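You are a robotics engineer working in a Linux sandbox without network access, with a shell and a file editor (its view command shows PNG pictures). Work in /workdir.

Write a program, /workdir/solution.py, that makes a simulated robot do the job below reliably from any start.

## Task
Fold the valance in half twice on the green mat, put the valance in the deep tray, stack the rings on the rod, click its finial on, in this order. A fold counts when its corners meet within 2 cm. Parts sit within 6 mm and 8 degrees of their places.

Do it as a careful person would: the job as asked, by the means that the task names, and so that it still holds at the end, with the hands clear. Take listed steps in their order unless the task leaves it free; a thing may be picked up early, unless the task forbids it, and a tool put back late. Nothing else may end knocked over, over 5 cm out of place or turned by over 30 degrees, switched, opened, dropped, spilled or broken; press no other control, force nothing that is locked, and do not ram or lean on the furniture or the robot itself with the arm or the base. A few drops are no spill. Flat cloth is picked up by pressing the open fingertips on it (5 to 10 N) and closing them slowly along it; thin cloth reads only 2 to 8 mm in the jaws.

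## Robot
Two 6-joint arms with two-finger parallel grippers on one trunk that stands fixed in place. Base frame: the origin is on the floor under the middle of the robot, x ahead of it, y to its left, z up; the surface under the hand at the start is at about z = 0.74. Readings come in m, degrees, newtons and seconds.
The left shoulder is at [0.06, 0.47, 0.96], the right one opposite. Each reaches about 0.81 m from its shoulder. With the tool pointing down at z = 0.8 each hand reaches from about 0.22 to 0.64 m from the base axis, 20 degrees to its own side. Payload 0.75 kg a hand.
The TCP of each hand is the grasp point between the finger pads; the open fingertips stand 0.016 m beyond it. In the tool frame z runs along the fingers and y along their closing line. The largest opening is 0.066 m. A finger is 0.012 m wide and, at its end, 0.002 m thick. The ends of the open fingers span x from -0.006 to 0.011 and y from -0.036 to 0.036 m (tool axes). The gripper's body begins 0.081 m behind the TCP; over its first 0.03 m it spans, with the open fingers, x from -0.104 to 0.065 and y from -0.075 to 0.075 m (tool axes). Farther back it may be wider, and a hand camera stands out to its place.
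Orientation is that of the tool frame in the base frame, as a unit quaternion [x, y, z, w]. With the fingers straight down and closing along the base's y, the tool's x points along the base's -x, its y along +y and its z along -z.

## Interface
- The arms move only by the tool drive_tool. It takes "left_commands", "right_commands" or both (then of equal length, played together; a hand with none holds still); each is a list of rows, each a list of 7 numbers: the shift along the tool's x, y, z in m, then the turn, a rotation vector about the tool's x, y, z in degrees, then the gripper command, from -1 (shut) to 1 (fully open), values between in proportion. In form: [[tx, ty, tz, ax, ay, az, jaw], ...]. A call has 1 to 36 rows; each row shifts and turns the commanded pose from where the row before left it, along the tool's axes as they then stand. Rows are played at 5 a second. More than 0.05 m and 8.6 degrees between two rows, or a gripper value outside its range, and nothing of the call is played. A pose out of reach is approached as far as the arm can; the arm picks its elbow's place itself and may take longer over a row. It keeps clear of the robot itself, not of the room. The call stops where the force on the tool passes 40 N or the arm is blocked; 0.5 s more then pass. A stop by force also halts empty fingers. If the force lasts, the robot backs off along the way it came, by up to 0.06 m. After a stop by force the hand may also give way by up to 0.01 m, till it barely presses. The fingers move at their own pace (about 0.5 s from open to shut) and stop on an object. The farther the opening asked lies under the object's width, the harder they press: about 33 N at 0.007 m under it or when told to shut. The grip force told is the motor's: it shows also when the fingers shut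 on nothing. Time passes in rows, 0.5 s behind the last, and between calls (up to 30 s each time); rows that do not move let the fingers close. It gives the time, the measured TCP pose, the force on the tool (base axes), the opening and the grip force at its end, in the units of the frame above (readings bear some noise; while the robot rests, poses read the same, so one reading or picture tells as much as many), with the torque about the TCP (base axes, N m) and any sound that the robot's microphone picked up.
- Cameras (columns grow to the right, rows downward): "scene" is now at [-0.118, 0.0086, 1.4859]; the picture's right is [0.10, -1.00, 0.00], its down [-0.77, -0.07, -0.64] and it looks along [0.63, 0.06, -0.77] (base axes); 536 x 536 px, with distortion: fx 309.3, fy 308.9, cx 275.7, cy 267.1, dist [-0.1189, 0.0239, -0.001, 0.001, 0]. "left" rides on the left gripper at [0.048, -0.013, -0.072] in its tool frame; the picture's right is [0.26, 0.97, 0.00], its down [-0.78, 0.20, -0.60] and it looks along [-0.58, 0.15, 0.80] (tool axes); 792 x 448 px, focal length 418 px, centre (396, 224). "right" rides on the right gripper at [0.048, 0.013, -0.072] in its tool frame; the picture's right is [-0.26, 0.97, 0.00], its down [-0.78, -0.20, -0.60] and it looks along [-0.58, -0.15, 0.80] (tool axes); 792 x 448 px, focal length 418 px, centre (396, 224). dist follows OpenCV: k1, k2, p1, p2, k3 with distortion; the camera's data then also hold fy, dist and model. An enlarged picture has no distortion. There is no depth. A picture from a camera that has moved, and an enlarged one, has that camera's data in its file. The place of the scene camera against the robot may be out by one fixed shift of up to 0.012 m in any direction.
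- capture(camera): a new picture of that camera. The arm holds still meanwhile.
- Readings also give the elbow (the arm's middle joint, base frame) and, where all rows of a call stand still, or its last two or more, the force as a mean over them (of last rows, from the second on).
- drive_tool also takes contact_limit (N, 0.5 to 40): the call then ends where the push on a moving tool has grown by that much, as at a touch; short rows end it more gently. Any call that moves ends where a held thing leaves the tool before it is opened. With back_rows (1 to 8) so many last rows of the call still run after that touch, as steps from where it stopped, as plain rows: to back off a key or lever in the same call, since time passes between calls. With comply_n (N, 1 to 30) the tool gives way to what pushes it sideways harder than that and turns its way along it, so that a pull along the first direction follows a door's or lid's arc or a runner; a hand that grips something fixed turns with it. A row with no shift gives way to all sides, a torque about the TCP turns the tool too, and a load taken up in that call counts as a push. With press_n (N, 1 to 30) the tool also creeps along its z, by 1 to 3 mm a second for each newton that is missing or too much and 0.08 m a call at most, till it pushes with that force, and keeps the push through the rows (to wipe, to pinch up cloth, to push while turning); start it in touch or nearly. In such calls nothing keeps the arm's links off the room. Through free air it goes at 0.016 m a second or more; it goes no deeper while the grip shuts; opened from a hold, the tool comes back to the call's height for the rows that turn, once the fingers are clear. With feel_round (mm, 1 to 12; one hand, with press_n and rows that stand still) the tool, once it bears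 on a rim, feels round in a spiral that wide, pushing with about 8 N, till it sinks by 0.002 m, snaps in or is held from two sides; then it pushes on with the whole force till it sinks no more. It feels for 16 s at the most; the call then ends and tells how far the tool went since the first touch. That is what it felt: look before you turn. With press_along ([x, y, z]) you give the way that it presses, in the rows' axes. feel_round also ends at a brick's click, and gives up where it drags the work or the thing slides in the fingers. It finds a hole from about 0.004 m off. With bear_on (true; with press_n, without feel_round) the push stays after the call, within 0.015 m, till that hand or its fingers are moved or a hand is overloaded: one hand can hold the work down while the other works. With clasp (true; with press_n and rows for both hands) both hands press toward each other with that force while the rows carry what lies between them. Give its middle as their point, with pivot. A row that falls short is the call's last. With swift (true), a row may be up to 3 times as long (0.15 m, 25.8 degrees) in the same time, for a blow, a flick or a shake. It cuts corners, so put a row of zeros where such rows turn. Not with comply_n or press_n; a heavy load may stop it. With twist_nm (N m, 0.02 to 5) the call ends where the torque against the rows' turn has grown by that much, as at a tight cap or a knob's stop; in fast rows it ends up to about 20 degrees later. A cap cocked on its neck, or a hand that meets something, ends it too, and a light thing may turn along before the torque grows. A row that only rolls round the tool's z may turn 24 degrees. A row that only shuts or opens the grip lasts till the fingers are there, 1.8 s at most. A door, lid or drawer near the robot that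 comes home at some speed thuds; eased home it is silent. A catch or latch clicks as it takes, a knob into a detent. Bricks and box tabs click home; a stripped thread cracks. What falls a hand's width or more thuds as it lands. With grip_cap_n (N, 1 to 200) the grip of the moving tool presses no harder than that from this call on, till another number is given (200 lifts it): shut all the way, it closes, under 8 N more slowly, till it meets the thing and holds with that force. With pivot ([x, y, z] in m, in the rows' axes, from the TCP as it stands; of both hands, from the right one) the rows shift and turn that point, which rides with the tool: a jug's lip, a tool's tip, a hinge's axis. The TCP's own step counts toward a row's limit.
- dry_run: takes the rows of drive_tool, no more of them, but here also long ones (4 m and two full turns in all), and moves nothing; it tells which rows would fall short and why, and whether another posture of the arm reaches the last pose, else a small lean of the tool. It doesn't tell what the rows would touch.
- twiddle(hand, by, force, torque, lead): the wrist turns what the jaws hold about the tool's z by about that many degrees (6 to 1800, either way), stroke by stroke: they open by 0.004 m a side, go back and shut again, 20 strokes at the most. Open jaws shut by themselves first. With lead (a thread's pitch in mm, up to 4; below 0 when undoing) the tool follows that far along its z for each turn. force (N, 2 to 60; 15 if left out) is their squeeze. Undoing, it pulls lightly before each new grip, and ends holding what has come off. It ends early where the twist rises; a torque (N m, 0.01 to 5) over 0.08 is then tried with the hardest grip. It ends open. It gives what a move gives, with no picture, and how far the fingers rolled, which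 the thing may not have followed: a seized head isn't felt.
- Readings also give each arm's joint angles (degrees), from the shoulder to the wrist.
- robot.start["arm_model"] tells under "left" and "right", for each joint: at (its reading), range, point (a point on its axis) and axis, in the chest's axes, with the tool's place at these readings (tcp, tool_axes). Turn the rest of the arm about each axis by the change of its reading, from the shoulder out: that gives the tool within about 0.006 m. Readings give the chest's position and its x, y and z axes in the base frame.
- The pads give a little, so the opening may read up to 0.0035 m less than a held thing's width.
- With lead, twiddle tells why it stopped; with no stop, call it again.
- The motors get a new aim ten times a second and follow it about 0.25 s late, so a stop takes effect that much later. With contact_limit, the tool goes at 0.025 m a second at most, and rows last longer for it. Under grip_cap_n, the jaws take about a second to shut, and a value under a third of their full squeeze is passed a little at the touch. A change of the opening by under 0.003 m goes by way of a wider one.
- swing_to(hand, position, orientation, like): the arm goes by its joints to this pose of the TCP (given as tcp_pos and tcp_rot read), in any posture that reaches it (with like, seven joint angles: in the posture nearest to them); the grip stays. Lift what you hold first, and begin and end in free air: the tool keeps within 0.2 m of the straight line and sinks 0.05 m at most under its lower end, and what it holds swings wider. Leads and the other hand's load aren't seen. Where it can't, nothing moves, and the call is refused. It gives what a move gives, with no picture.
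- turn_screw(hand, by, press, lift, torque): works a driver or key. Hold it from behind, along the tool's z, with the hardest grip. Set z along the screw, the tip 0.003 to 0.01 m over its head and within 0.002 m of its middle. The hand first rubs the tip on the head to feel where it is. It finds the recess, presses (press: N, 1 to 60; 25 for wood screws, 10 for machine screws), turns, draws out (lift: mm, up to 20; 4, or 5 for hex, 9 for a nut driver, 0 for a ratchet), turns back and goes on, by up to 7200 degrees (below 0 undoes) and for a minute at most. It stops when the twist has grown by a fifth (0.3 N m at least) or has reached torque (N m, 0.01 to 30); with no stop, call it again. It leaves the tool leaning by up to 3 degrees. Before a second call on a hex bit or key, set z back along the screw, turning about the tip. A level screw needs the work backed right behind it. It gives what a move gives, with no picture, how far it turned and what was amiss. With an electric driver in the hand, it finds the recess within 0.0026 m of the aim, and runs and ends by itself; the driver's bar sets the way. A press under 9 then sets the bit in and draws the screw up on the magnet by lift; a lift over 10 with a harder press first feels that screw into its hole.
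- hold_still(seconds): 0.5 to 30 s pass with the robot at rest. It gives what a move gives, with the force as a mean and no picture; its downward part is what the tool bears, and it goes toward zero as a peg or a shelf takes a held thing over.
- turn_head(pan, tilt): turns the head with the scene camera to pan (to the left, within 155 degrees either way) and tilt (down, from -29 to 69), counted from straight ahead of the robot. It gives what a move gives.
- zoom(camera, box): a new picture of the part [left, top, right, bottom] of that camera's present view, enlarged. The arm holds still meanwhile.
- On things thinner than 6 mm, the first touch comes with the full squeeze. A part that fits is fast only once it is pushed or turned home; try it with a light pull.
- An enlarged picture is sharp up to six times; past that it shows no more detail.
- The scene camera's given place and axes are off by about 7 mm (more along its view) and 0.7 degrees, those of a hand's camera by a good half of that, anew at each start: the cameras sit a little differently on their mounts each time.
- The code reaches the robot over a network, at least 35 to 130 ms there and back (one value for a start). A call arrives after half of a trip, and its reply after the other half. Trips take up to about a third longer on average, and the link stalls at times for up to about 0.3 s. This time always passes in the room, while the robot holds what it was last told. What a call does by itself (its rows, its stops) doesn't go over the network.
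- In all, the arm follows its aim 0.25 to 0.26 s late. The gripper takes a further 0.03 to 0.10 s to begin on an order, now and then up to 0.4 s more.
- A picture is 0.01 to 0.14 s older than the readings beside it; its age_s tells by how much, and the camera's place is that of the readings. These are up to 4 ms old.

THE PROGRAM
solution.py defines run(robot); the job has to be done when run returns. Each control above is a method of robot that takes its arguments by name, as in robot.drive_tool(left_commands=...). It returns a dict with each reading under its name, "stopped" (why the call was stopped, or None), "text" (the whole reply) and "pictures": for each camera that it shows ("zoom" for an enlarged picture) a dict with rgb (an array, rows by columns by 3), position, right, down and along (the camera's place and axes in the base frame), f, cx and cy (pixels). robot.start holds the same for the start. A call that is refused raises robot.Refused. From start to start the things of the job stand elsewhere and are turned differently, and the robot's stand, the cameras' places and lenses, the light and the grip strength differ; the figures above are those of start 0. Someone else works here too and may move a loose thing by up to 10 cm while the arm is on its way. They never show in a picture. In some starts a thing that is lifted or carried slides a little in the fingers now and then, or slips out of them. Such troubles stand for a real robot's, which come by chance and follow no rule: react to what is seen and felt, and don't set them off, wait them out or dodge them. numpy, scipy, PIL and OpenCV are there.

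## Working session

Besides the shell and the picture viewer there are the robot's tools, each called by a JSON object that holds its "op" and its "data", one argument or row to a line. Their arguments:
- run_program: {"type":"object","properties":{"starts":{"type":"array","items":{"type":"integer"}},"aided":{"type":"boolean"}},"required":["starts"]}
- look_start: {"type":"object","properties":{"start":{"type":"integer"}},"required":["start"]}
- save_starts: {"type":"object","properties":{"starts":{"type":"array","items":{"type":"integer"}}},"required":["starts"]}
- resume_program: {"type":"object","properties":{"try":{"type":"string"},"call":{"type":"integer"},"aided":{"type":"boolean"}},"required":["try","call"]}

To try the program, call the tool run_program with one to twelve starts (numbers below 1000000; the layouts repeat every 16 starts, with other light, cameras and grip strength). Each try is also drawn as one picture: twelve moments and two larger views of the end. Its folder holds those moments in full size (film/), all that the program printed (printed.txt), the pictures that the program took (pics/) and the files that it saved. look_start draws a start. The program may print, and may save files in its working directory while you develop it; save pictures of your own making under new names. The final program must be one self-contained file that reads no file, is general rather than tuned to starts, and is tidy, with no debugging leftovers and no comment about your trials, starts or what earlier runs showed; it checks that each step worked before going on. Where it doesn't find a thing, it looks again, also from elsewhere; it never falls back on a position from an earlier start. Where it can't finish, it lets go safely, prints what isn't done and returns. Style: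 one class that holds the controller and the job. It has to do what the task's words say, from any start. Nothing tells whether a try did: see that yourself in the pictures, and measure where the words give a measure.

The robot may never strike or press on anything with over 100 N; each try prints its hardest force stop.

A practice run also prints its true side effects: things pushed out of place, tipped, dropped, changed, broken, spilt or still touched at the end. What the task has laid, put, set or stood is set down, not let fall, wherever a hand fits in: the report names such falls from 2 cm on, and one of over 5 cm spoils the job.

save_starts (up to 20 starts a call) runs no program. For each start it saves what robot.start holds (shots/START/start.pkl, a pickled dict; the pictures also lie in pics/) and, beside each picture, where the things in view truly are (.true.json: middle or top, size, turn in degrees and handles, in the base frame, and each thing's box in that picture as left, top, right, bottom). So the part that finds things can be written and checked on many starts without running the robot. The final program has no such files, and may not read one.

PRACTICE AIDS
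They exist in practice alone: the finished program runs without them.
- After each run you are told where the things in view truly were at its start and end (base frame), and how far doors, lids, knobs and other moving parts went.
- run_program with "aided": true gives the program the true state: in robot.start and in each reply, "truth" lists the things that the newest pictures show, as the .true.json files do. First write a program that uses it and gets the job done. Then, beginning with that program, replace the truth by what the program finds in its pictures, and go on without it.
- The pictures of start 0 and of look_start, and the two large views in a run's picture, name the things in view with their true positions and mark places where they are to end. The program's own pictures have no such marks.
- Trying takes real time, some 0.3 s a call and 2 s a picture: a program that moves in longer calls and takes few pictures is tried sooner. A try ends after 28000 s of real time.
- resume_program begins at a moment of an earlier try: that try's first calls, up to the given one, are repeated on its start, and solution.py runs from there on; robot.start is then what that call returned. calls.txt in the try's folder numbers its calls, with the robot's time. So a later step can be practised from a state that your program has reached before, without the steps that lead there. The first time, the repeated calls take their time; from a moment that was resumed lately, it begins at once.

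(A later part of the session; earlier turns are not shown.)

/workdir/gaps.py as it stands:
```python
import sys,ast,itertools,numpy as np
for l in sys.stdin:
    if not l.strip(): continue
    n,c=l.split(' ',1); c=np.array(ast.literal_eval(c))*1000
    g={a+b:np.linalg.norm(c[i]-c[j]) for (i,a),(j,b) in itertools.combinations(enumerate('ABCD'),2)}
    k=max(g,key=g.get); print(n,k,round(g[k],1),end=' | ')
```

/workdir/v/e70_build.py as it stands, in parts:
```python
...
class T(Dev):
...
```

{"op": "run_program", "data": {
  "starts": [472,473,474,475,476,477,478,479,480,481,482,483]
}}

```text
start 472: the program ran to its end; ended at 489 s after 353 calls; force stops 0; side effects: none; picture: runs/135_start472/film.png
truly, at the start (base frame, m): valance middle [0.434, 0.011, 0.746], its own corners [[0.379, -0.011, 0.742], [0.331, -0.235, 0.745], [0.425, 0.037, 0.754], [0.553, 0.255, 0.742]], 60% lying open; green mat top [0.612, 0.019, 0.74], turned -90.0 degrees; order tray top [0.408, -0.383, 0.745], turned -94.0 degrees; curtain ring rod middle [0.54, 0.323, 0.785], turned 154.0 degrees; curtain ring middle [0.257, 0.482, 0.745], turned 117.0 degrees; curtain ring middle [0.287, 0.323, 0.75], turned -134.0 degrees; curtain ring middle [0.357, 0.378, 0.75], turned -92.0 degrees; curtain ring middle [0.295, 0.394, 0.75], turned -119.0 degrees; curtain ring middle [0.587, 0.468, 0.745], turned -23.0 degrees; ball finial middle [0.404, 0.302, 0.76], turned -78.0 degrees; curtain ring tray middle [0.354, 0.343, 0.744], turned -92.0 degrees; deep tray middle [0.408, -0.383, 0.755], turned -94.0 degrees
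truly, at the end (base frame, m): valance middle [0.412, -0.386, 0.749], its own corners [[0.303, -0.285, 0.746], [0.305, -0.299, 0.751], [0.309, -0.288, 0.75], [0.306, -0.298, 0.755]], 26% lying open; green mat top [0.612, 0.019, 0.74], turned -90.0 degrees; order tray top [0.409, -0.386, 0.745], turned -95.0 degrees; curtain ring rod middle [0.538, 0.322, 0.785], turned 153.0 degrees; curtain ring middle [0.537, 0.323, 0.803], turned 98.0 degrees; curtain ring middle [0.537, 0.322, 0.793], turned -121.0 degrees; curtain ring middle [0.536, 0.323, 0.772], turned -81.0 degrees; curtain ring middle [0.537, 0.322, 0.782], turned -57.0 degrees; curtain ring middle [0.536, 0.323, 0.761], turned -41.0 degrees; ball finial middle [0.538, 0.322, 0.834], turned -66.0 degrees; curtain ring tray middle [0.354, 0.343, 0.744], turned -92.0 degrees; deep tray middle [0.409, -0.386, 0.755], turned -95.0 degrees; bobbin case middle [0.35, -0.62, 0.747], turned -90.0 degrees; hem guide middle [0.275, -0.664, 0.748], turned -90.0 degrees; bobbin cover middle [0.445, -0.625, 0.758], turned -90.0 degrees; wound bobbin middle [0.35, -0.69, 0.746], turned -90.0 degrees

start 473: the program ran to its end; ended at 417 s after 283 calls; force stops 0; side effects: none; picture: runs/135_start473/film.png
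truly, at the start (base frame, m): valance middle [0.434, 0.011, 0.746], its own corners [[0.379, -0.011, 0.742], [0.331, -0.235, 0.745], [0.425, 0.037, 0.754], [0.553, 0.255, 0.742]], 60% lying open; green mat top [0.612, 0.019, 0.74], turned -90.0 degrees; order tray top [0.433, -0.38, 0.745], turned -98.0 degrees; curtain ring rod middle [0.514, 0.314, 0.785], turned -89.0 degrees; curtain ring middle [0.412, 0.452, 0.745], turned -120.0 degrees; curtain ring middle [0.328, 0.283, 0.75], turned 123.0 degrees; curtain ring middle [0.358, 0.569, 0.745], turned 171.0 degrees; curtain ring middle [0.52, 0.408, 0.745], turned -6.0 degrees; curtain ring middle [0.613, 0.26, 0.745], turned -108.0 degrees; ball finial middle [0.257, 0.308, 0.76], turned -91.0 degrees; curtain ring tray middle [0.341, 0.322, 0.744], turned -94.0 degrees
truly, at the end (base frame, m): valance middle [0.428, -0.379, 0.748], its own corners [[0.317, -0.285, 0.746], [0.326, -0.283, 0.749], [0.331, -0.274, 0.749], [0.326, -0.289, 0.753]], 27% lying open; green mat top [0.612, 0.019, 0.74], turned -90.0 degrees; order tray top [0.43, -0.379, 0.745], turned -99.0 degrees; curtain ring rod middle [0.514, 0.314, 0.785], turned -89.0 degrees; curtain ring middle [0.515, 0.313, 0.782], turned -139.0 degrees; curtain ring middle [0.515, 0.315, 0.803], turned 153.0 degrees; curtain ring middle [0.516, 0.314, 0.793], turned 62.0 degrees; curtain ring middle [0.516, 0.313, 0.772], turned 25.0 degrees; curtain ring middle [0.514, 0.312, 0.761], turned -107.0 degrees; ball finial middle [0.514, 0.314, 0.834], turned -90.0 degrees; curtain ring tray middle [0.341, 0.322, 0.744], turned -94.0 degrees; deep tray middle [0.43, -0.379, 0.755], turned -99.0 degrees; bobbin case middle [0.35, -0.62, 0.747], turned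 -90.0 degrees; hem guide middle [0.275, -0.664, 0.748], turned -90.0 degrees; bobbin cover middle [0.445, -0.625, 0.758], turned -90.0 degrees; wound bobbin middle [0.35, -0.69, 0.746], turned -90.0 degrees

start 474: the program ran to its end; ended at 553 s after 358 calls; force stops 0; side effects: none; picture: runs/135_start474/film.png
truly, at the start (base frame, m): valance middle [0.434, 0.111, 0.746], its own corners [[0.379, 0.089, 0.742], [0.331, -0.135, 0.745], [0.425, 0.137, 0.754], [0.553, 0.355, 0.742]], 60% lying open; green mat top [0.612, 0.119, 0.74], turned -90.0 degrees; order tray top [0.423, -0.28, 0.745], turned -83.0 degrees; curtain ring rod middle [0.515, 0.41, 0.785], turned -90.0 degrees; curtain ring middle [0.393, 0.452, 0.75], turned -167.0 degrees; curtain ring middle [0.272, 0.369, 0.75], turned -84.0 degrees; curtain ring middle [0.336, 0.447, 0.75], turned -84.0 degrees; curtain ring middle [0.271, 0.567, 0.745], turned 139.0 degrees; curtain ring middle [0.544, 0.495, 0.745], turned -46.0 degrees; ball finial middle [0.446, 0.615, 0.755], turned -19.0 degrees; curtain ring tray middle [0.338, 0.412, 0.744], turned -84.0 degrees; deep tray middle [0.423, -0.28, 0.755], turned -83.0 degrees
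truly, at the end (base frame, m): valance middle [0.431, -0.277, 0.749], its own corners [[0.299, -0.213, 0.746], [0.306, -0.211, 0.748], [0.308, -0.204, 0.749], [0.311, -0.217, 0.751]], 26% lying open; green mat top [0.612, 0.119, 0.74], turned -90.0 degrees; order tray top [0.428, -0.279, 0.745], turned -83.0 degrees; curtain ring rod middle [0.515, 0.41, 0.785], turned -90.0 degrees; curtain ring middle [0.515, 0.41, 0.772], turned -174.0 degrees; curtain ring middle [0.516, 0.409, 0.793], turned -72.0 degrees; curtain ring middle [0.516, 0.409, 0.782], turned -61.0 degrees; curtain ring middle [0.515, 0.409, 0.803], turned 102.0 degrees; curtain ring middle [0.514, 0.408, 0.761], turned 17.0 degrees; ball finial middle [0.515, 0.41, 0.834], turned -45.0 degrees; curtain ring tray middle [0.338, 0.412, 0.744], turned -84.0 degrees; hem guide middle [0.275, -0.564, 0.748], turned -90.0 degrees; bobbin case middle [0.35, -0.52, 0.747], turned -90.0 degrees; wound bobbin middle [0.35, -0.59, 0.746], turned -90.0 degrees; bobbin cover middle [0.445, -0.525, 0.758], turned -90.0 degrees; guide thumb nut middle [0.27, -0.655, 0.745], turned -90.0 degrees

start 475: the program ran to its end; ended at 482 s after 326 calls; force stops 0; side effects: none; picture: runs/135_start475/film.png
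truly, at the start (base frame, m): valance middle [0.434, 0.012, 0.746], its own corners [[0.379, -0.011, 0.742], [0.331, -0.234, 0.745], [0.425, 0.038, 0.754], [0.553, 0.255, 0.742]], 60% lying open; green mat top [0.612, 0.019, 0.74], turned -90.0 degrees; order tray top [0.429, -0.372, 0.745], turned -94.0 degrees; curtain ring rod middle [0.569, 0.324, 0.785], turned 2.0 degrees; curtain ring middle [0.308, 0.503, 0.745], turned 86.0 degrees; curtain ring middle [0.259, 0.285, 0.75], turned -83.0 degrees; curtain ring middle [0.252, 0.367, 0.75], turned 97.0 degrees; curtain ring middle [0.482, 0.349, 0.745], turned 53.0 degrees; curtain ring middle [0.546, 0.499, 0.745], turned -42.0 degrees; ball finial middle [0.325, 0.295, 0.76], turned -115.0 degrees; curtain ring tray middle [0.324, 0.329, 0.744], turned -83.0 degrees; deep tray middle [0.429, -0.372, 0.755], turned -94.0 degrees
truly, at the end (base frame, m): valance middle [0.43, -0.38, 0.749], its own corners [[0.318, -0.282, 0.746], [0.317, -0.299, 0.752], [0.323, -0.286, 0.749], [0.324, -0.296, 0.754]], 26% lying open; green mat top [0.612, 0.019, 0.74], turned -90.0 degrees; order tray top [0.429, -0.377, 0.745], turned -95.0 degrees; curtain ring rod middle [0.569, 0.324, 0.785], turned 2.0 degrees; curtain ring middle [0.57, 0.326, 0.782], turned 62.0 degrees; curtain ring middle [0.571, 0.324, 0.793], turned -87.0 degrees; curtain ring middle [0.571, 0.324, 0.803], turned 172.0 degrees; curtain ring middle [0.57, 0.323, 0.761], turned 59.0 degrees; curtain ring middle [0.57, 0.323, 0.772], turned -62.0 degrees; ball finial middle [0.569, 0.324, 0.834], turned -100.0 degrees; curtain ring tray middle [0.324, 0.329, 0.744], turned -83.0 degrees; deep tray middle [0.429, -0.377, 0.755], turned -95.0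 degrees; bobbin case middle [0.35, -0.62, 0.747], turned -90.0 degrees; hem guide middle [0.275, -0.664, 0.748], turned -90.0 degrees; bobbin cover middle [0.445, -0.625, 0.758], turned -90.0 degrees; wound bobbin middle [0.35, -0.69, 0.746], turned -90.0 degrees

start 476: the program ran to its end; ended at 428 s after 272 calls; force stops 0; side effects: none; picture: runs/135_start476/film.png
truly, at the start (base frame, m): valance middle [0.434, 0.012, 0.746], its own corners [[0.379, -0.011, 0.742], [0.331, -0.234, 0.745], [0.425, 0.038, 0.754], [0.553, 0.255, 0.742]], 60% lying open; green mat top [0.612, 0.019, 0.74], turned -90.0 degrees; order tray top [0.443, -0.374, 0.745], turned -93.0 degrees; curtain ring rod middle [0.563, 0.403, 0.785], turned -23.0 degrees; curtain ring middle [0.339, 0.377, 0.75], turned -72.0 degrees; curtain ring middle [0.37, 0.544, 0.745], turned -168.0 degrees; curtain ring middle [0.493, 0.272, 0.745], turned -88.0 degrees; curtain ring middle [0.275, 0.366, 0.75], turned 33.0 degrees; curtain ring middle [0.32, 0.465, 0.745], turned 135.0 degrees; ball finial middle [0.408, 0.304, 0.76], turned -81.0 degrees; curtain ring tray middle [0.331, 0.327, 0.744], turned -81.0 degrees; deep tray middle [0.443, -0.374, 0.755], turned -93.0 degrees
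truly, at the end (base frame, m): valance middle [0.446, -0.375, 0.748], its own corners [[0.323, -0.296, 0.746], [0.333, -0.29, 0.75], [0.338, -0.282, 0.749], [0.337, -0.293, 0.753]], 27% lying open; green mat top [0.612, 0.019, 0.74], turned -90.0 degrees; order tray top [0.444, -0.376, 0.745], turned -92.0 degrees; curtain ring rod middle [0.563, 0.403, 0.785], turned -23.0 degrees; curtain ring middle [0.563, 0.403, 0.782], turned -60.0 degrees; curtain ring middle [0.563, 0.404, 0.772], turned -177.0 degrees; curtain ring middle [0.563, 0.402, 0.761], turned -66.0 degrees; curtain ring middle [0.564, 0.401, 0.803], turned 105.0 degrees; curtain ring middle [0.563, 0.402, 0.793], turned 126.0 degrees; ball finial middle [0.563, 0.403, 0.834], turned -60.0 degrees; curtain ring tray middle [0.331, 0.327, 0.744], turned -81.0 degrees; deep tray middle [0.444, -0.376, 0.755], turned -92.0 degrees; bobbin case middle [0.35, -0.62, 0.747], turned -90.0 degrees; hem guide middle [0.275, -0.664, 0.748], turned -90.0 degrees; bobbin cover middle [0.445, -0.625, 0.758], turned -90.0 degrees; wound bobbin middle [0.35, -0.69, 0.746], turned -90.0 degrees
Perhaps not done: the corners of the valance seem to lie 2.0 cm apart.

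start 477: the program ran to its end; ended at 389 s after 264 calls; force stops 0; side effects: none; picture: runs/135_start477/film.png
truly, at the start (base frame, m): valance middle [0.433, 0.112, 0.746], its own corners [[0.379, 0.089, 0.742], [0.331, -0.134, 0.745], [0.425, 0.138, 0.754], [0.553, 0.355, 0.742]], 60% lying open; green mat top [0.612, 0.119, 0.74], turned -90.0 degrees; order tray top [0.385, -0.279, 0.745], turned -94.0 degrees; curtain ring rod middle [0.517, 0.483, 0.785], turned -1.0 degrees; curtain ring middle [0.392, 0.601, 0.745], turned 141.0 degrees; curtain ring middle [0.273, 0.375, 0.75], turned -85.0 degrees; curtain ring middle [0.422, 0.373, 0.75], turned 163.0 degrees; curtain ring middle [0.622, 0.488, 0.745], turned -118.0 degrees; curtain ring middle [0.531, 0.392, 0.745], turned -131.0 degrees; ball finial middle [0.282, 0.553, 0.755], turned -98.0 degrees; curtain ring tray middle [0.34, 0.416, 0.744], turned -85.0 degrees; deep tray middle [0.385, -0.279, 0.755], turned -94.0 degrees
truly, at the end (base frame, m): valance middle [0.387, -0.275, 0.749], its own corners [[0.268, -0.192, 0.746], [0.278, -0.188, 0.748], [0.277, -0.18, 0.75], [0.281, -0.193, 0.753]], 26% lying open; green mat top [0.612, 0.119, 0.74], turned -90.0 degrees; order tray top [0.386, -0.28, 0.745], turned -94.0 degrees; curtain ring rod middle [0.517, 0.483, 0.785], turned -1.0 degrees; curtain ring middle [0.517, 0.483, 0.793], turned 123.0 degrees; curtain ring middle [0.516, 0.482, 0.803], turned -63.0 degrees; curtain ring middle [0.517, 0.484, 0.782], turned 176.0 degrees; curtain ring middle [0.516, 0.484, 0.761], turned -116.0 degrees; curtain ring middle [0.517, 0.485, 0.772], turned -61.0 degrees; ball finial middle [0.517, 0.483, 0.834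], turned -116.0 degrees; curtain ring tray middle [0.339, 0.416, 0.744], turned -85.0 degrees; hem guide middle [0.275, -0.564, 0.748], turned -90.0 degrees; bobbin case middle [0.35, -0.52, 0.747], turned -90.0 degrees; wound bobbin middle [0.35, -0.59, 0.746], turned -90.0 degrees; bobbin cover middle [0.445, -0.525, 0.758], turned -90.0 degrees; deep tray middle [0.386, -0.28, 0.755], turned -94.0 degrees

start 478: the program ran to its end; ended at 411 s after 276 calls; force stops 0; side effects: none; picture: runs/135_start478/film.png
truly, at the start (base frame, m): valance middle [0.434, 0.011, 0.746], its own corners [[0.379, -0.011, 0.742], [0.331, -0.235, 0.745], [0.425, 0.037, 0.754], [0.553, 0.255, 0.742]], 60% lying open; green mat top [0.612, 0.019, 0.74], turned -90.0 degrees; order tray top [0.446, -0.391, 0.745], turned -81.0 degrees; curtain ring rod middle [0.626, 0.327, 0.785], turned -22.0 degrees; curtain ring middle [0.261, 0.346, 0.75], turned -89.0 degrees; curtain ring middle [0.406, 0.343, 0.75], turned 44.0 degrees; curtain ring middle [0.512, 0.278, 0.745], turned -179.0 degrees; curtain ring middle [0.495, 0.364, 0.745], turned 14.0 degrees; curtain ring middle [0.397, 0.484, 0.745], turned -44.0 degrees; ball finial middle [0.253, 0.275, 0.76], turned 163.0 degrees; curtain ring tray middle [0.331, 0.313, 0.744], turned -89.0 degrees
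truly, at the end (base frame, m): valance middle [0.451, -0.393, 0.748], its own corners [[0.326, -0.321, 0.746], [0.333, -0.32, 0.748], [0.33, -0.313, 0.75], [0.333, -0.326, 0.753]], 26% lying open; green mat top [0.612, 0.019, 0.74], turned -90.0 degrees; order tray top [0.447, -0.396, 0.745], turned -82.0 degrees; curtain ring rod middle [0.626, 0.327, 0.785], turned -22.0 degrees; curtain ring middle [0.627, 0.327, 0.803], turned -133.0 degrees; curtain ring middle [0.628, 0.328, 0.782], turned 50.0 degrees; curtain ring middle [0.627, 0.326, 0.761], turned -173.0 degrees; curtain ring middle [0.627, 0.327, 0.772], turned 9.0 degrees; curtain ring middle [0.628, 0.328, 0.793], turned -58.0 degrees; ball finial middle [0.626, 0.327, 0.834], turned 150.0 degrees; curtain ring tray middle [0.331, 0.313, 0.744], turned -89.0 degrees; bobbin case middle [0.35, -0.62, 0.747], turned -90.0 degrees; hem guide middle [0.275, -0.664, 0.748], turned -90.0 degrees; deep tray middle [0.447, -0.396, 0.755], turned -82.0 degrees; bobbin cover middle [0.445, -0.625, 0.758], turned -90.0 degrees; wound bobbin middle [0.35, -0.69, 0.746], turned -90.0 degrees

start 479: the program ran to its end; ended at 437 s after 291 calls; force stops 0; side effects: none; picture: runs/135_start479/film.png
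truly, at the start (base frame, m): valance middle [0.415, 0.013, 0.746], its own corners [[0.36, -0.009, 0.742], [0.313, -0.233, 0.745], [0.407, 0.04, 0.755], [0.532, 0.258, 0.742]], 60% lying open; green mat top [0.612, 0.019, 0.74], turned -90.0 degrees; order tray top [0.387, -0.39, 0.745], turned -88.0 degrees; curtain ring rod middle [0.521, 0.307, 0.785], turned -87.0 degrees; curtain ring middle [0.317, 0.298, 0.75], turned -21.0 degrees; curtain ring middle [0.247, 0.295, 0.75], turned -88.0 degrees; curtain ring middle [0.382, 0.31, 0.75], turned -12.0 degrees; curtain ring middle [0.479, 0.386, 0.745], turned -172.0 degrees; curtain ring middle [0.613, 0.345, 0.745], turned 119.0 degrees; ball finial middle [0.379, 0.488, 0.755], turned -105.0 degrees; curtain ring tray middle [0.315, 0.333, 0.744], turned -88.0 degrees; deep tray middle [0.387, -0.39, 0.755], turned -88.0 degrees
truly, at the end (base frame, m): valance middle [0.396, -0.393, 0.749], its own corners [[0.275, -0.312, 0.746], [0.286, -0.311, 0.75], [0.29, -0.294, 0.748], [0.287, -0.309, 0.754]], 27% lying open; green mat top [0.612, 0.019, 0.74], turned -90.0 degrees; order tray top [0.393, -0.393, 0.745], turned -88.0 degrees; curtain ring rod middle [0.493, 0.305, 0.785], turned -90.0 degrees; curtain ring middle [0.493, 0.303, 0.793], turned -12.0 degrees; curtain ring middle [0.493, 0.306, 0.803], turned -108.0 degrees; curtain ring middle [0.492, 0.303, 0.782], turned -2.0 degrees; curtain ring middle [0.491, 0.305, 0.772], turned -144.0 degrees; curtain ring middle [0.492, 0.305, 0.761], turned 108.0 degrees; ball finial middle [0.493, 0.305, 0.834], turned -125.0 degrees; curtain ring tray middle [0.315, 0.333, 0.744], turned -88.0 degrees; deep tray middle [0.393, -0.393, 0.755], turned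 -88.0 degrees; bobbin case middle [0.35, -0.62, 0.747], turned -90.0 degrees; hem guide middle [0.275, -0.664, 0.748], turned -90.0 degrees; bobbin cover middle [0.445, -0.625, 0.758], turned -90.0 degrees; wound bobbin middle [0.35, -0.69, 0.746], turned -90.0 degrees
Perhaps not done: the corners of the valance seem to lie 2.6 cm apart.

start 480: the program ran to its end; ended at 395 s after 275 calls; force stops 0; side effects: none; picture: runs/135_start480/film.png
truly, at the start (base frame, m): valance middle [0.434, 0.061, 0.746], its own corners [[0.379, 0.039, 0.742], [0.331, -0.185, 0.745], [0.425, 0.087, 0.754], [0.553, 0.305, 0.742]], 60% lying open; green mat top [0.612, 0.069, 0.74], turned -90.0 degrees; order tray top [0.427, -0.34, 0.745], turned -102.0 degrees; curtain ring rod middle [0.562, 0.37, 0.785], turned -88.0 degrees; curtain ring middle [0.291, 0.534, 0.745], turned 118.0 degrees; curtain ring middle [0.272, 0.398, 0.75], turned 27.0 degrees; curtain ring middle [0.337, 0.41, 0.75], turned -87.0 degrees; curtain ring middle [0.424, 0.552, 0.745], turned 167.0 degrees; curtain ring middle [0.554, 0.462, 0.745], turned -69.0 degrees; ball finial middle [0.478, 0.454, 0.755], turned -60.0 degrees; curtain ring tray middle [0.337, 0.375, 0.744], turned -87.0 degrees; deep tray middle [0.427, -0.34, 0.755], turned -102.0 degrees
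truly, at the end (base frame, m): valance middle [0.43, -0.35, 0.75], its own corners [[0.335, -0.239, 0.746], [0.334, -0.254, 0.748], [0.331, -0.246, 0.751], [0.337, -0.251, 0.753]], 25% lying open; green mat top [0.612, 0.069, 0.74], turned -90.0 degrees; order tray top [0.425, -0.343, 0.745], turned -102.0 degrees; curtain ring rod middle [0.562, 0.37, 0.785], turned -88.0 degrees; curtain ring middle [0.562, 0.371, 0.793], turned 97.0 degrees; curtain ring middle [0.563, 0.369, 0.803], turned 36.0 degrees; curtain ring middle [0.563, 0.371, 0.782], turned -68.0 degrees; curtain ring middle [0.562, 0.37, 0.772], turned 146.0 degrees; curtain ring middle [0.563, 0.37, 0.761], turned -51.0 degrees; ball finial middle [0.562, 0.37, 0.834], turned -71.0 degrees; curtain ring tray middle [0.337, 0.375, 0.744], turned -87.0 degrees; bobbin case middle [0.35, -0.57, 0.747], turned -90.0 degrees; hem guide middle [0.275, -0.614, 0.748], turned -90.0 degrees; deep tray middle [0.425, -0.343, 0.755], turned -102.0 degrees; wound bobbin middle [0.35, -0.64, 0.746], turned -90.0 degrees; bobbin cover middle [0.445, -0.575, 0.758], turned -90.0 degrees

start 481: the program ran to its end; ended at 411 s after 285 calls; force stops 0; side effects: none; picture: runs/135_start481/film.png
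truly, at the start (base frame, m): valance middle [0.434, 0.011, 0.746], its own corners [[0.379, -0.011, 0.742], [0.331, -0.235, 0.745], [0.425, 0.037, 0.754], [0.553, 0.255, 0.742]], 60% lying open; green mat top [0.612, 0.019, 0.74], turned -90.0 degrees; order tray top [0.424, -0.368, 0.745], turned -87.0 degrees; curtain ring rod middle [0.518, 0.31, 0.785], turned -88.0 degrees; curtain ring middle [0.314, 0.291, 0.75], turned 15.0 degrees; curtain ring middle [0.425, 0.269, 0.75], turned -77.0 degrees; curtain ring middle [0.403, 0.347, 0.75], turned -133.0 degrees; curtain ring middle [0.417, 0.468, 0.745], turned -103.0 degrees; curtain ring middle [0.626, 0.293, 0.745], turned 119.0 degrees; ball finial middle [0.306, 0.545, 0.755], turned 1.0 degrees; curtain ring tray middle [0.35, 0.316, 0.744], turned -91.0 degrees; deep tray middle [0.424, -0.368, 0.755], turned -87.0 degrees
truly, at the end (base frame, m): valance middle [0.422, -0.365, 0.749], its own corners [[0.294, -0.293, 0.746], [0.303, -0.291, 0.749], [0.302, -0.283, 0.751], [0.309, -0.295, 0.753]], 27% lying open; green mat top [0.612, 0.019, 0.74], turned -90.0 degrees; order tray top [0.42, -0.371, 0.745], turned -88.0 degrees; curtain ring rod middle [0.518, 0.31, 0.785], turned -88.0 degrees; curtain ring middle [0.518, 0.309, 0.803], turned 34.0 degrees; curtain ring middle [0.517, 0.311, 0.782], turned -46.0 degrees; curtain ring middle [0.517, 0.31, 0.793], turned -132.0 degrees; curtain ring middle [0.517, 0.311, 0.772], turned -124.0 degrees; curtain ring middle [0.516, 0.309, 0.761], turned 119.0 degrees; ball finial middle [0.518, 0.31, 0.834], turned -19.0 degrees; curtain ring tray middle [0.35, 0.316, 0.744], turned -91.0 degrees; deep tray middle [0.42, -0.371, 0.755], turned -88.0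 degrees; bobbin case middle [0.35, -0.62, 0.747], turned -90.0 degrees; hem guide middle [0.275, -0.664, 0.748], turned -90.0 degrees; bobbin cover middle [0.445, -0.625, 0.758], turned -90.0 degrees; wound bobbin middle [0.35, -0.69, 0.746], turned -90.0 degrees

start 482: the program ran to its end; ended at 463 s after 306 calls; force stops 0; side effects: none; picture: runs/135_start482/film.png
truly, at the start (base frame, m): valance middle [0.434, 0.011, 0.746], its own corners [[0.379, -0.011, 0.742], [0.331, -0.235, 0.745], [0.425, 0.037, 0.754], [0.553, 0.255, 0.742]], 60% lying open; green mat top [0.612, 0.019, 0.74], turned -90.0 degrees; curtain ring rod middle [0.515, 0.31, 0.785], turned -90.0 degrees; curtain ring middle [0.315, 0.296, 0.75], turned 159.0 degrees; curtain ring middle [0.362, 0.483, 0.745], turned -103.0 degrees; curtain ring middle [0.489, 0.514, 0.745], turned -98.0 degrees; curtain ring middle [0.4, 0.371, 0.75], turned 6.0 degrees; curtain ring middle [0.565, 0.398, 0.745], turned 35.0 degrees; ball finial middle [0.257, 0.357, 0.76], turned 80.0 degrees; curtain ring tray middle [0.333, 0.324, 0.744], turned -88.0 degrees; deep tray middle [0.403, -0.368, 0.755], turned -88.0 degrees
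truly, at the end (base frame, m): valance middle [0.405, -0.372, 0.749], its own corners [[0.285, -0.285, 0.746], [0.285, -0.301, 0.749], [0.288, -0.291, 0.749], [0.289, -0.297, 0.754]], 26% lying open; green mat top [0.612, 0.019, 0.74], turned -90.0 degrees; order tray top [0.403, -0.369, 0.745], turned -88.0 degrees; curtain ring rod middle [0.597, 0.328, 0.785], turned -91.0 degrees; curtain ring middle [0.597, 0.327, 0.803], turned 175.0 degrees; curtain ring middle [0.597, 0.326, 0.793], turned -118.0 degrees; curtain ring middle [0.597, 0.328, 0.772], turned -123.0 degrees; curtain ring middle [0.597, 0.328, 0.782], turned 42.0 degrees; curtain ring middle [0.596, 0.329, 0.761], turned 61.0 degrees; ball finial middle [0.597, 0.328, 0.834], turned 76.0 degrees; curtain ring tray middle [0.333, 0.324, 0.744], turned -88.0 degrees; deep tray middle [0.403, -0.369, 0.755], turned -88.0 degrees; bobbin case middle [0.35, -0.62, 0.747], turned -90.0 degrees; hem guide middle [0.275, -0.664, 0.748], turned -90.0 degrees; bobbin cover middle [0.445, -0.625, 0.758], turned -90.0 degrees; wound bobbin middle [0.35, -0.69, 0.746], turned -90.0 degrees

start 483: the program ran to its end; ended at 418 s after 265 calls; force stops 0; side effects: none; picture: runs/135_start483/film.png
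truly, at the start (base frame, m): valance middle [0.434, 0.011, 0.746], its own corners [[0.379, -0.011, 0.742], [0.331, -0.235, 0.745], [0.425, 0.037, 0.754], [0.553, 0.255, 0.742]], 60% lying open; green mat top [0.612, 0.019, 0.74], turned -90.0 degrees; curtain ring rod middle [0.578, 0.329, 0.785], turned 2.0 degrees; curtain ring middle [0.475, 0.334, 0.745], turned -103.0 degrees; curtain ring middle [0.293, 0.354, 0.75], turned -135.0 degrees; curtain ring middle [0.377, 0.345, 0.75], turned 83.0 degrees; curtain ring middle [0.345, 0.507, 0.745], turned -121.0 degrees; curtain ring middle [0.486, 0.406, 0.745], turned -55.0 degrees; ball finial middle [0.347, 0.269, 0.76], turned -165.0 degrees; curtain ring tray middle [0.328, 0.318, 0.744], turned -85.0 degrees; deep tray middle [0.405, -0.377, 0.755], turned -94.0 degrees
truly, at the end (base frame, m): valance middle [0.405, -0.382, 0.748], its own corners [[0.287, -0.295, 0.746], [0.295, -0.293, 0.749], [0.3, -0.286, 0.749], [0.295, -0.301, 0.753]], 27% lying open; green mat top [0.612, 0.019, 0.74], turned -90.0 degrees; order tray top [0.407, -0.379, 0.745], turned -94.0 degrees; curtain ring rod middle [0.578, 0.329, 0.785], turned 2.0 degrees; curtain ring middle [0.579, 0.329, 0.772], turned -98.0 degrees; curtain ring middle [0.578, 0.328, 0.803], turned -110.0 degrees; curtain ring middle [0.579, 0.329, 0.782], turned 87.0 degrees; curtain ring middle [0.579, 0.328, 0.793], turned -144.0 degrees; curtain ring middle [0.578, 0.328, 0.761], turned -101.0 degrees; ball finial middle [0.578, 0.329, 0.834], turned -140.0 degrees; curtain ring tray middle [0.328, 0.318, 0.744], turned -85.0 degrees; deep tray middle [0.407, -0.379, 0.755], turned -94.0 degrees; bobbin case middle [0.35, -0.62, 0.747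], turned -90.0 degrees; hem guide middle [0.275, -0.664, 0.748], turned -90.0 degrees; bobbin cover middle [0.445, -0.625, 0.758], turned -90.0 degrees; wound bobbin middle [0.35, -0.69, 0.746], turned -90.0 degrees
```

```bash
cd /workdir && python3 gaps.py <<'EOF'
472 [[0.303, -0.285, 0.746], [0.305, -0.299, 0.751], [0.309, -0.288, 0.75], [0.306, -0.298, 0.755]]
473 [[0.317, -0.285, 0.746], [0.326, -0.283, 0.749], [0.331, -0.274, 0.749], [0.326, -0.289, 0.753]]
474 [[0.299, -0.213, 0.746], [0.306, -0.211, 0.748], [0.308, -0.204, 0.749], [0.311, -0.217, 0.751]]
475 [[0.318, -0.282, 0.746], [0.317, -0.299, 0.752], [0.323, -0.286, 0.749], [0.324, -0.296, 0.754]]
476 [[0.323, -0.296, 0.746], [0.333, -0.29, 0.75], [0.338, -0.282, 0.749], [0.337, -0.293, 0.753]]
477 [[0.268, -0.192, 0.746], [0.278, -0.188, 0.748], [0.277, -0.18, 0.75], [0.281, -0.193, 0.753]]
478 [[0.326, -0.321, 0.746], [0.333, -0.32, 0.748], [0.33, -0.313, 0.75], [0.333, -0.326, 0.753]]
479 [[0.275, -0.312, 0.746], [0.286, -0.311, 0.75], [0.29, -0.294, 0.748], [0.287, -0.309, 0.754]]
480 [[0.335, -0.239, 0.746], [0.334, -0.254, 0.748], [0.331, -0.246, 0.751], [0.337, -0.251, 0.753]]
481 [[0.294, -0.293, 0.746], [0.303, -0.291, 0.749], [0.302, -0.283, 0.751], [0.309, -0.295, 0.753]]
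482 [[0.285, -0.285, 0.746], [0.285, -0.301, 0.749], [0.288, -0.291, 0.749], [0.289, -0.297, 0.754]]
483 [[0.287, -0.295, 0.746], [0.295, -0.293, 0.749], [0.3, -0.286, 0.749], [0.295, -0.301, 0.753]]
EOF
echo; cat seq.py | head -30; cat t12.py; cat t14.py
```

```text
472 AD 16.1 | 473 AC 18.1 | 474 AD 13.6 | 475 AB 18.1 | 476 AC 20.7 | 477 AC 15.5 | 478 CD 13.7 | 479 AC 23.5 | 480 AB 15.2 | 481 AD 16.7 | 482 AB 16.3 | 483 CD 16.3 | 
import glob,sys,re,ast,numpy as np
for run in sum((sorted(glob.glob(f'/workdir/runs/{a}*'),key=lambda r:int(r.split('start')[-1])) for a in sys.argv[1:]),[]):
    L=open(run+'/log.txt').read().split('\n'); out=[run.split('/')[-1].replace('start','')]; last=None; fin={}
    for l in L:
        if l.startswith('variant'): out.append(re.sub(r"[{}' ]|0\.0+(?=[1-9])",'',l[8:]))
        if l.startswith('scooped'): out.append('sc'+'/'.join(re.findall(r'\], \S+, (\S+),',l)))
        if l.startswith('bare'): out.append('b%.0f'%(1000*float(l[5:])))
        if l.startswith(('FAILED','DONE','SLIP')): out.append(l)
        m=re.match(r'TRUTH (\w+) (\[\[.*\]\]) top (\S+) open (\S+) gaps (.*)',l)
        if m and m[1] in('open','f1','f2','in'):
            c=np.array(ast.literal_eval(m[2])); g=ast.literal_eval(m[5])
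            if m[1]!=last: out.append('| '+m[1]); last=m[1]
            out.append(m[4] if m[1]=='open' else max(g[:2]) if m[1]=='f1' else f"{max(g)}{['AB','CD','AC','AD','BC','BD'][int(np.argmax(g))]}")
    p=open(run+'/printed.txt').read()
    if 'Traceback' in p: out.append(p.strip().split('\n')[-1])
    if 'OUT OF REACH' in p: out.append('OOR')
    print(*out)
import glob,sys,re,ast,numpy as np
rows=[]
for run in sorted(glob.glob('/workdir/runs/*')):
    n=int(run.split('/')[-1][:3])
    if n<int(sys.argv[1]): continue
    try: L=open(run+'/log.txt').read().split('\n')
    except: continue
    f1=None;pin=None;bare=False
    for l in L:
        m=re.match(r'TRUTH (\w+) (\[\[.*\]\]) top (\S+) open (\S+) gaps (.*)',l)
        if m:
            c=np.array(ast.literal_eval(m[2]))[:,:2]
            if pin and 'l' in pin and f1 is not None:
                mid=f1.mean(0); u=(f1[2]+f1[3]-f1[0]-f1[1]); u=u/np.linalg.norm(u)
                rows.append((pin['l'][2],run.split('/')[-1],pin['r'][2],np.round((np.array(pin['l'][0][:2])-mid)@u),np.round((np.array(pin['r'][0][:2])-mid)@u),m[1],(c[1:]-c[0]).ravel().tolist(),max(ast.literal_eval(m[5]))))
            pin=None; f1=c if m[1]=='f1' else None
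        if l.startswith('bare'): pin={}
        if l.startswith('pinched') and pin is not None:
            for h in ast.literal_eval(l[l.index('[('):]): pin[h[0]]=h[1:]
for r in sorted(rows): print(*r)
import glob,re,ast,sys,numpy as np
R=[]
for f in sorted(glob.glob('/workdir/runs/*/log.txt')):
    if int(f.split('/')[-2][:3])<int(sys.argv[1]): continue
    L=open(f).read().split('\n'); c=None
    for i,l in enumerate(L):
        m=re.match(r'TRUTH (\w+) (\[\[.*\]\]) top (\S+)',l)
        if m and m[1]=='f1' and L[i+1].startswith('corners'): c=np.array(ast.literal_eval(m[2]))[:,:2]; k=np.array(ast.literal_eval(L[i+1][8:])); top=m[3]
        if l.startswith('pinched') and "[('r'" in l and "('l'" in l and c is not None:
            r=ast.literal_eval(l[l.index('[('):])
            nx=[re.match(r'TRUTH (\w+) (\[\[.*\]\]) top (\S+) open (\S+) gaps (.*)',x) for x in L[i:] if x.startswith('TRUTH f2')]
            d=np.array(ast.literal_eval(nx[0][2]))[:,:2] if nx else None
            u=(c[2]-c[1])/np.linalg.norm(c[2]-c[1]); v=np.array([u[1],-u[0]]); m=c[1:3].mean(0)
            Lf=np.array(r[1][1][:2]); far=k[1:3].mean(0)
            R.append((r[1][3],f.split('/')[-2].replace('start',''),'F',r[1][2],'z',r[1][1][2],'L-far %3.0f %3.0f'%((Lf-far)@v,(Lf-far)@u),'L-m %3.0f %3.0f'%((Lf-m)@v,(Lf-m)@u),'yaw %3.0f'%np.degrees(np.arctan2(-u[0],u[1])),top,None if d is None else (d[2]-d[0]).tolist(),None if d is None else max(ast.literal_eval(nx[-1][5]))))
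for r in sorted(R): print(*r)
```

```bash
cd /workdir && cp v/final_b.py solution.py; cat > t15.py <<'EOF'
import glob,re,ast,sys,numpy as np
R=[]
for f in sorted(glob.glob('/workdir/runs/*/log.txt')):
    n=int(f.split('/')[-2][:3])
    if n<int(sys.argv[1]): continue
    L=open(f).read().split('\n'); T=[]
    for i,l in enumerate(L):
        m=re.match(r'TRUTH (\w+) (\[\[.*\]\]) top (\S+)',l)
        if m and L[i+1].startswith('corners'): T.append((m[1],np.array(ast.literal_eval(m[2]),float),np.array(ast.literal_eval(L[i+1][8:]))))
    f1=[t for t in T if t[0]=='f1']; f2=[t for t in T if t[0]=='f2']; fin=[t for t in T if t[0]=='in']
    if not(f1 and f2 and fin): continue
    def rel(t,base=1):
        k=t[2]; u=k[2]-k[3]; u/=np.linalg.norm(u); M=np.array([u,[-u[1],u[0]]])
        return (t[1][:,:2]-t[1][base,:2])@M.T
    def g(t): c=t[1]; return np.linalg.norm(c[:,None]-c,axis=2).max()
    a=rel(f1[-1]); F=lambda v:'%3.0f,%3.0f'%tuple(v)
    nopen=sum(t[0]=='open' for t in T)
    s=f"{f.split('/')[-2].replace('start',''):8s} o{nopen} f1 A-B {F(a[0])} D-C {F(a[3]-a[2])} |"
    for t in (f2[0],f2[-1],fin[0],fin[-1]):
        r=rel(t); s+=f" A{F(r[0])} C{F(r[2])} D{F(r[3])} g{g(t):2.0f}|"
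    R.append((a[0][1],s))
for r in sorted(R): print(r[1])
EOF
python3 t15.py 112
```

```text
122_469  o2 f1 A-B  -5,-12 D-C  -2,-15 | A  8,  9 C-22,  7 D-15,-12 g32| A  8,  8 C-22,  7 D-18, -4 g30| A  6, 10 C-17,  8 D-12, -9 g27| A  6,  9 C-16,  9 D-11, -2 g22|
129_469  o2 f1 A-B  -3,-11 D-C  -2,-13 | A  9, 12 C -4,  2 D  2,-13 g27| A  8, 12 C -2, 10 D  3, -4 g19| A  5, 21 C 13, 13 D 20, -6 g32| A  5, 18 C 12, 14 D 14,  1 g22|
119_469  o2 f1 A-B  -5, -9 D-C   1,-12 | A -1, 10 C -5,  5 D -4,-13 g25| A -0,  9 C -5,  6 D -4, -5 g17| A -1, 17 C -1,  8 D -1, -8 g26| A -1, 17 C -0, 13 D  2,  5 g17|
129_426  o2 f1 A-B -18, -9 D-C   0,-10 | A -9,  3 C -8,  4 D -7,-12 g16| A -8,  3 C -7,  4 D -5, -8 g13| A -8, 13 C -2,  8 D -3,-10 g24| A -8, 11 C -2, 10 D -1,  1 g15|
122_470  o2 f1 A-B  -4, -9 D-C   1,-12 | A -0, -4 C -4,  4 D 12,  2 g19| A -0, -4 C -4,  3 D  8, -0 g14| A -6, -4 C -0,  7 D  6, -9 g18| A -5, -4 C -0,  7 D  4, -8 g16|
122_461  o2 f1 A-B  -5, -8 D-C   0,-10 | A -3,-13 C-13,  6 D  5,  5 g22| A -3,-13 C-12,  6 D  2,  4 g21| A -5, -2 C-15,  4 D  0,  3 g16| A -5, -2 C-15,  4 D  0,  3 g16|
119_460  o2 f1 A-B  -5, -8 D-C   1,-11 | A -2, -4 C -2,  6 D 11,  3 g19| A -2, -4 C -2,  6 D 11,  3 g19| A -6, -3 C  2,  8 D  7, -5 g16| A -5, -3 C  2,  8 D  5, -4 g14|
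129_440  o2 f1 A-B  -5, -7 D-C  -2,-11 | A -8,-15 C -3,  5 D  6,  1 g24| A -8,-15 C -5,  4 D -1, -3 g20| A-12, -6 C  2,  7 D  1,-11 g20| A-12, -7 C  2,  6 D  2, -5 g20|
122_467  o2 f1 A-B  -6, -7 D-C   3, -9 | A 10, 13 C  3,  2 D  8,-11 g26| A 10, 12 C  2,  4 D  6, -2 g17| A  3, 16 C  3,  7 D  7,-11 g28| A  3, 15 C  3,  8 D  8,  3 g16|
129_465  o2 f1 A-B  -9, -7 D-C   3, -9 | A -7, -4 C -3,  7 D  9,  3 g21| A -7, -4 C -3,  7 D  0,  0 g13| A-38,242 C  4, -2 D-15,170 g286| A-38,242 C  4, -2 D-15,170 g286|
119_464  o2 f1 A-B  -7, -7 D-C   3,-11 | A -9, -4 C -5,  3 D  6, -2 g18| A-10, -3 C -5,  4 D -1, -3 g11| A-11, -2 C -0,  6 D  1,-10 g16| A-11, -2 C -0,  6 D  2, -6 g15|
119_463  o2 f1 A-B  -5, -7 D-C   2,-10 | A -5, -4 C -2,  7 D 10,  2 g20| A -5, -3 C -5,  6 D  5,  2 g15| A -7, -2 C  1,  9 D  2,-11 g20| A -7, -2 C  1,  9 D  2, -5 g14|
129_467  o2 f1 A-B  -5, -7 D-C   4, -9 | A -8, -8 C -5,  6 D  7,  2 g22| A -8, -8 C -4,  6 D  1, -1 g17| A-10, -1 C  2,  8 D 10,  4 g23| A -8, -0 C  3,  8 D  3,  2 g15|
119_466  o2 f1 A-B  -5, -6 D-C   1,-10 | A -3, -2 C  0,  6 D 11,  2 g19| A -4, -2 C -1,  6 D  4, -0 g12| A -6,  0 C  2, 10 D  4,-11 g22| A -5,  0 C  3, 10 D  3, -2 g13|
129_442  o2 f1 A-B  -5, -6 D-C   1,-10 | A-10, -4 C -4,  4 D  4, -0 g16| A -9, -4 C -3,  4 D -1, -2 g12| A-12,  1 C  3,  7 D  2,-10 g19| A-11, -0 C  3,  7 D  3, -3 g16|
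119_468  o2 f1 A-B  -1, -6 D-C   3, -9 | A -3, -3 C  0,  6 D 14,  2 g20| A -3, -3 C -3,  4 D  7, -0 g14| A -5, -3 C  3,  8 D 14, -9 g22| A -5, -3 C  3,  8 D  7, -4 g14|
119_471  o2 f1 A-B  -4, -6 D-C   5, -9 | A -5, -3 C -4,  5 D 10,  2 g20| A -6, -3 C -5,  4 D  4, -0 g15| A -7, -5 C  1, 10 D 11, -6 g22| A -7, -4 C  0, 10 D  6, -2 g16|
119_467  o2 f1 A-B  -6, -5 D-C   3,-10 | A -4, -3 C  0,  7 D 11,  2 g19| A -4, -3 C  1,  7 D  7,  2 g14| A -8, -3 C  3, 10 D  5, -4 g17| A -7, -4 C  4, 10 D  3, -1 g18|
129_438  o2 f1 A-B  -7, -5 D-C   2, -8 | A -7, -2 C -4,  3 D  9,  3 g19| A -8, -2 C -5,  2 D  0,  0 g11| A -9, -0 C -0,  6 D -1,-10 g16| A -8, -0 C -1,  7 D  0, -5 g12|
129_444  o2 f1 A-B -10, -5 D-C   2, -9 | A -9, -6 C -7,  6 D  5,  2 g19| A -8, -6 C -8,  6 D -4, -1 g13| A -9, -4 C -4,  9 D -4,-11 g21| A -9, -4 C -4,  9 D -1, -4 g14|
119_465  o2 f1 A-B  -8, -5 D-C   3, -9 | A -2, -4 C -1,  8 D 10,  4 g18| A -2, -5 C  0,  8 D  3, -0 g14| A -7, -2 C  5, 11 D  5, -6 g18| A -7, -2 C  4, 11 D  4, -3 g17|
129_447  o2 f1 A-B  -7, -5 D-C   1,-10 | A -8, -5 C -5,  4 D  8,  2 g20| A -8, -4 C -4,  5 D  2, -0 g13| A -9, -2 C -2,  7 D  8,  6 g20| A -9, -2 C -2,  7 D  3,  4 g16|
129_462  o2 f1 A-B  -7, -4 D-C   1, -8 | A -8, -4 C -7,  4 D  3,  2 g15| A -8, -4 C -7,  4 D  3,  2 g15| A -9, -1 C  0, 11 D  6, -1 g16| A -9, -1 C  0, 11 D  2, -1 g16|
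119_470  o2 f1 A-B  -7, -4 D-C   2, -8 | A -5, -5 C -2,  4 D 11,  3 g19| A -5, -5 C -1,  5 D  6,  1 g14| A -7, -5 C  4,  8 D 11, -6 g19| A -7, -5 C  4,  8 D  5, -4 g17|
129_416  o2 f1 A-B  -8, -4 D-C   2, -8 | A -5,  0 C -4,  5 D  5, -3 g12| A -5,  0 C -4,  5 D  5, -3 g12| A -7,  2 C -4,  7 D  1, -9 g17| A -6,  1 C -3,  8 D  3, -4 g14|
119_462  o2 f1 A-B  -6, -4 D-C   0, -9 | A -9, -5 C -7,  6 D -3, -6 g13| A -9, -5 C -7,  6 D -3, -6 g13| A -9, -5 C  3, 11 D  4,-10 g21| A -9, -7 C  4, 12 D  4, -3 g23|
129_461  o2 f1 A-B  -9, -3 D-C   3, -7 | A -7, -5 C -6,  3 D  8,  3 g20| A -7, -6 C -7,  2 D -0, -1 g12| A -9, -3 C -1,  8 D  4,-11 g20| A -8, -4 C -0,  7 D  3, -6 g14|
119_461  o2 f1 A-B  -7, -3 D-C   5, -6 | A -5, -4 C -1,  6 D  8,  3 g17| A -5, -5 C -1,  6 D  3, -0 g14| A -9, -5 C  2,  8 D  1,-11 g19| A -8, -5 C  2,  8 D  2, -6 g17|
122_462  o2 f1 A-B  -8, -3 D-C   3, -6 | A  7, -2 C-11,  7 D  6,  4 g21| A  8, -2 C-12,  7 D  1,  3 g22| A  7,  2 C-15,  5 D  0,  4 g22| A  8,  2 C-15,  4 D -3,  3 g23|
```

```bash
cd /workdir && cat runs/129_start442/log.txt | cut -c1-230 | sed -n 8,70p
```

```text
TRUTH open [[273, -128, 7], [745, -122, 5], [696, 217, 12], [283, 220, 5]] top 0.762 open 0.94 gaps [472, 413, 546, 348, 343, 575]
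corners [[274.0, -129.0], [734.0, -125.0], [736.0, 217.0], [283.0, 220.0]]
CHECKPOINT folds0 call 37 t 53.0
pinched #42 t=64 [('l', [521.0, 211.0, 1.0], 3.4, 2.6, 9.1), ('r', [514.0, -111.0, 2.0], 6.7, 2.6, 9.2)]
TRUTH f1 [[269, -137, 5], [272, -125, 1], [271, 229, 1], [269, 213, 3]] top 0.754 open 0.52 gaps [13, 16, 366, 350, 354, 338]
corners [[269.0, -137.0], [514.0, -130.0], [513.0, 231.0], [269.0, 228.0]]
CHECKPOINT folds1 call 50 t 80.8
TRUTH f1 [[269, -137, 5], [272, -125, 1], [271, 229, 1], [269, 213, 3]] top 0.754 open 0.52 gaps [13, 16, 366, 350, 354, 338]
corners [[270.0, -138.0], [514.0, -130.0], [513.0, 231.0], [269.0, 228.0]]
top 1 [ 1. 14.] [ 2.2 -0. ] [ 2.3 -1. ] [15.5  1.   2.5] False 0
TRUTH f1 [[267, -131, 7], [272, -125, 1], [272, 231, 1], [273, 221, 3]] top 0.755 open 0.51 gaps [10, 10, 362, 352, 356, 346]
corners [[268.0, -132.0], [512.0, -131.0], [509.0, 229.0], [270.0, 230.0]]
top 1 [4.6 9.7] [ 2.9 -1. ] [ 1.9 -1. ] [11.6  1.   2.5] False 0
CHECKPOINT dressed1 call 58 t 90.8
bare 0.012
STOP #63 t=102 r n=3 at [262.1  57.6   1.8] err [0. 0. 0.] [0. 0. 0.] F [-0.1, 1.6, 2.7] gap 10.3 0.0 {'grip_cap_n': 8} stopped in row 1 (right hand): the held thing left the tool; the commanded pose is now the measured one
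STOP #63 t=102 l n=3 at [482.5  45.7   2. ] err [0. 0. 0.] [0. 0. 0.] F [1.7, -1.8, 1.2] gap 4.3 10.9 {'grip_cap_n': 8} stopped in row 1 (right hand): the held thing left the tool; the commanded pose is now the measured one
pinched #63 t=102 [('r', [262.0, 58.0, 2.0], 2.7, 10.3, 0.0), ('l', [482.0, 46.0, 2.0], 1.2, 4.3, 10.9)]
pinched #71 t=119 [('r', [265.0, 55.0, 1.0], 7.3, 1.4, 9.8)]
TRUTH f2 [[269, 195, 1], [279, 199, 4], [275, 203, 7], [283, 199, 8]] top 0.764 open 0.26 gaps [11, 9, 12, 16, 6, 6]
corners [[271.0, 28.0], [508.0, 29.0], [528.0, 205.0], [273.0, 200.0]]
CHECKPOINT folds2 call 80 t 143.9
TRUTH f2 [[269, 195, 1], [279, 199, 4], [275, 203, 7], [283, 199, 8]] top 0.764 open 0.26 gaps [11, 9, 12, 16, 6, 6]
corners [[272.0, 27.0], [507.0, 29.0], [528.0, 205.0], [273.0, 200.0]]
top 2 [15.7  4.9] [1.2 8.8] [ 9.4 -1. ] [16.2 12.8  6. ] False 0
TRUTH f2 [[269, 194, 1], [278, 198, 4], [275, 202, 7], [277, 196, 8]] top 0.764 open 0.26 gaps [10, 6, 12, 11, 6, 5]
corners [[272.0, 24.0], [511.0, 29.0], [525.0, 206.0], [272.0, 200.0]]
top 2 [11.  7.] [1.  8.8] [ 9.3 -1. ] [11.8 12.8  6. ] False 0
CHECKPOINT dressed2 call 88 t 154.4
CHECKPOINT fold_valance call 88 t 154.4
TRUTH f2 [[269, 194, 1], [278, 198, 4], [275, 202, 7], [277, 196, 8]] top 0.764 open 0.26 gaps [10, 6, 12, 11, 6, 5]
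corners [[271.0, 25.0], [511.0, 29.0], [526.0, 206.0], [272.0, 200.0]]
wall #93 t=163 [('r', [408.0, -161.0, 16.0], 5.7, 4.6, 32.0)]
tray [ 424.9 -276.3] 7.0 [ 404.1 -135.9] 0.0
scooped #103 t=183 [('l', [304.0, 46.0, 4.0], 0.7, 8.2, 15.2), ('r', [488.0, 49.0, 6.0], 6.2, 7.9, 16.9)]
CHECKPOINT dragged call 108 t 198.3
TRUTH in [[288, -50, 6], [300, -51, 11], [303, -44, 11], [302, -61, 13]] top 0.765 open 0.26 gaps [13, 17, 17, 19, 8, 10]
corners [[297.0, -222.0], [524.0, -231.0], [553.0, -59.0], [288.0, -50.0]]
TRUTH in [[288, -50, 6], [300, -51, 11], [303, -44, 11], [302, -61, 13]] top 0.765 open 0.26 gaps [13, 17, 17, 19, 8, 10]
corners [[298.0, -223.0], [524.0, -231.0], [553.0, -59.0], [288.0, -50.0]]
top 2 [14.9 15.2] [1.5 4.7] [0.5 4.7] [19.1  1.   6. ] False 0
TRUTH in [[288, -50, 6], [299, -50, 11], [302, -43, 12], [300, -58, 13]] top 0.764 open 0.27 gaps [12, 15, 17, 16, 8, 8]
corners [[296.0, -224.0], [524.0, -231.0], [551.0, -59.0], [288.0, -51.0]]
top 2 [13. 13.] [1.6 5.6] [17.4 -0.9] [16.2 17.1  6. ] False 0
TRUTH in [[288, -50, 6], [299, -50, 11], [302, -43, 11], [302, -53, 13]] top 0.764 open 0.27 gaps [12, 10, 16, 16, 8, 5]
corners [[297.0, -223.0], [524.0, -231.0], [550.0, -58.0], [288.0, -50.0]]
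top 2 [15.  9.] [1.  6.5] [16.8 -1. ] [15.4 17.5  7. ] False 1
wall #128 t=227 [('r', [403.0, -19.0, 17.0], 0.4, 4.6, 32.5)]
tray [ 404.1 -135.9] 0.0 [ 425.1 -279.2] 6.5
CHECKPOINT put_in_tray call 133 t 234.1
CHECKPOINT stack_rings call 133 t 234.1
CHECKPOINT click_finial call 133 t 234.1
DONE
```

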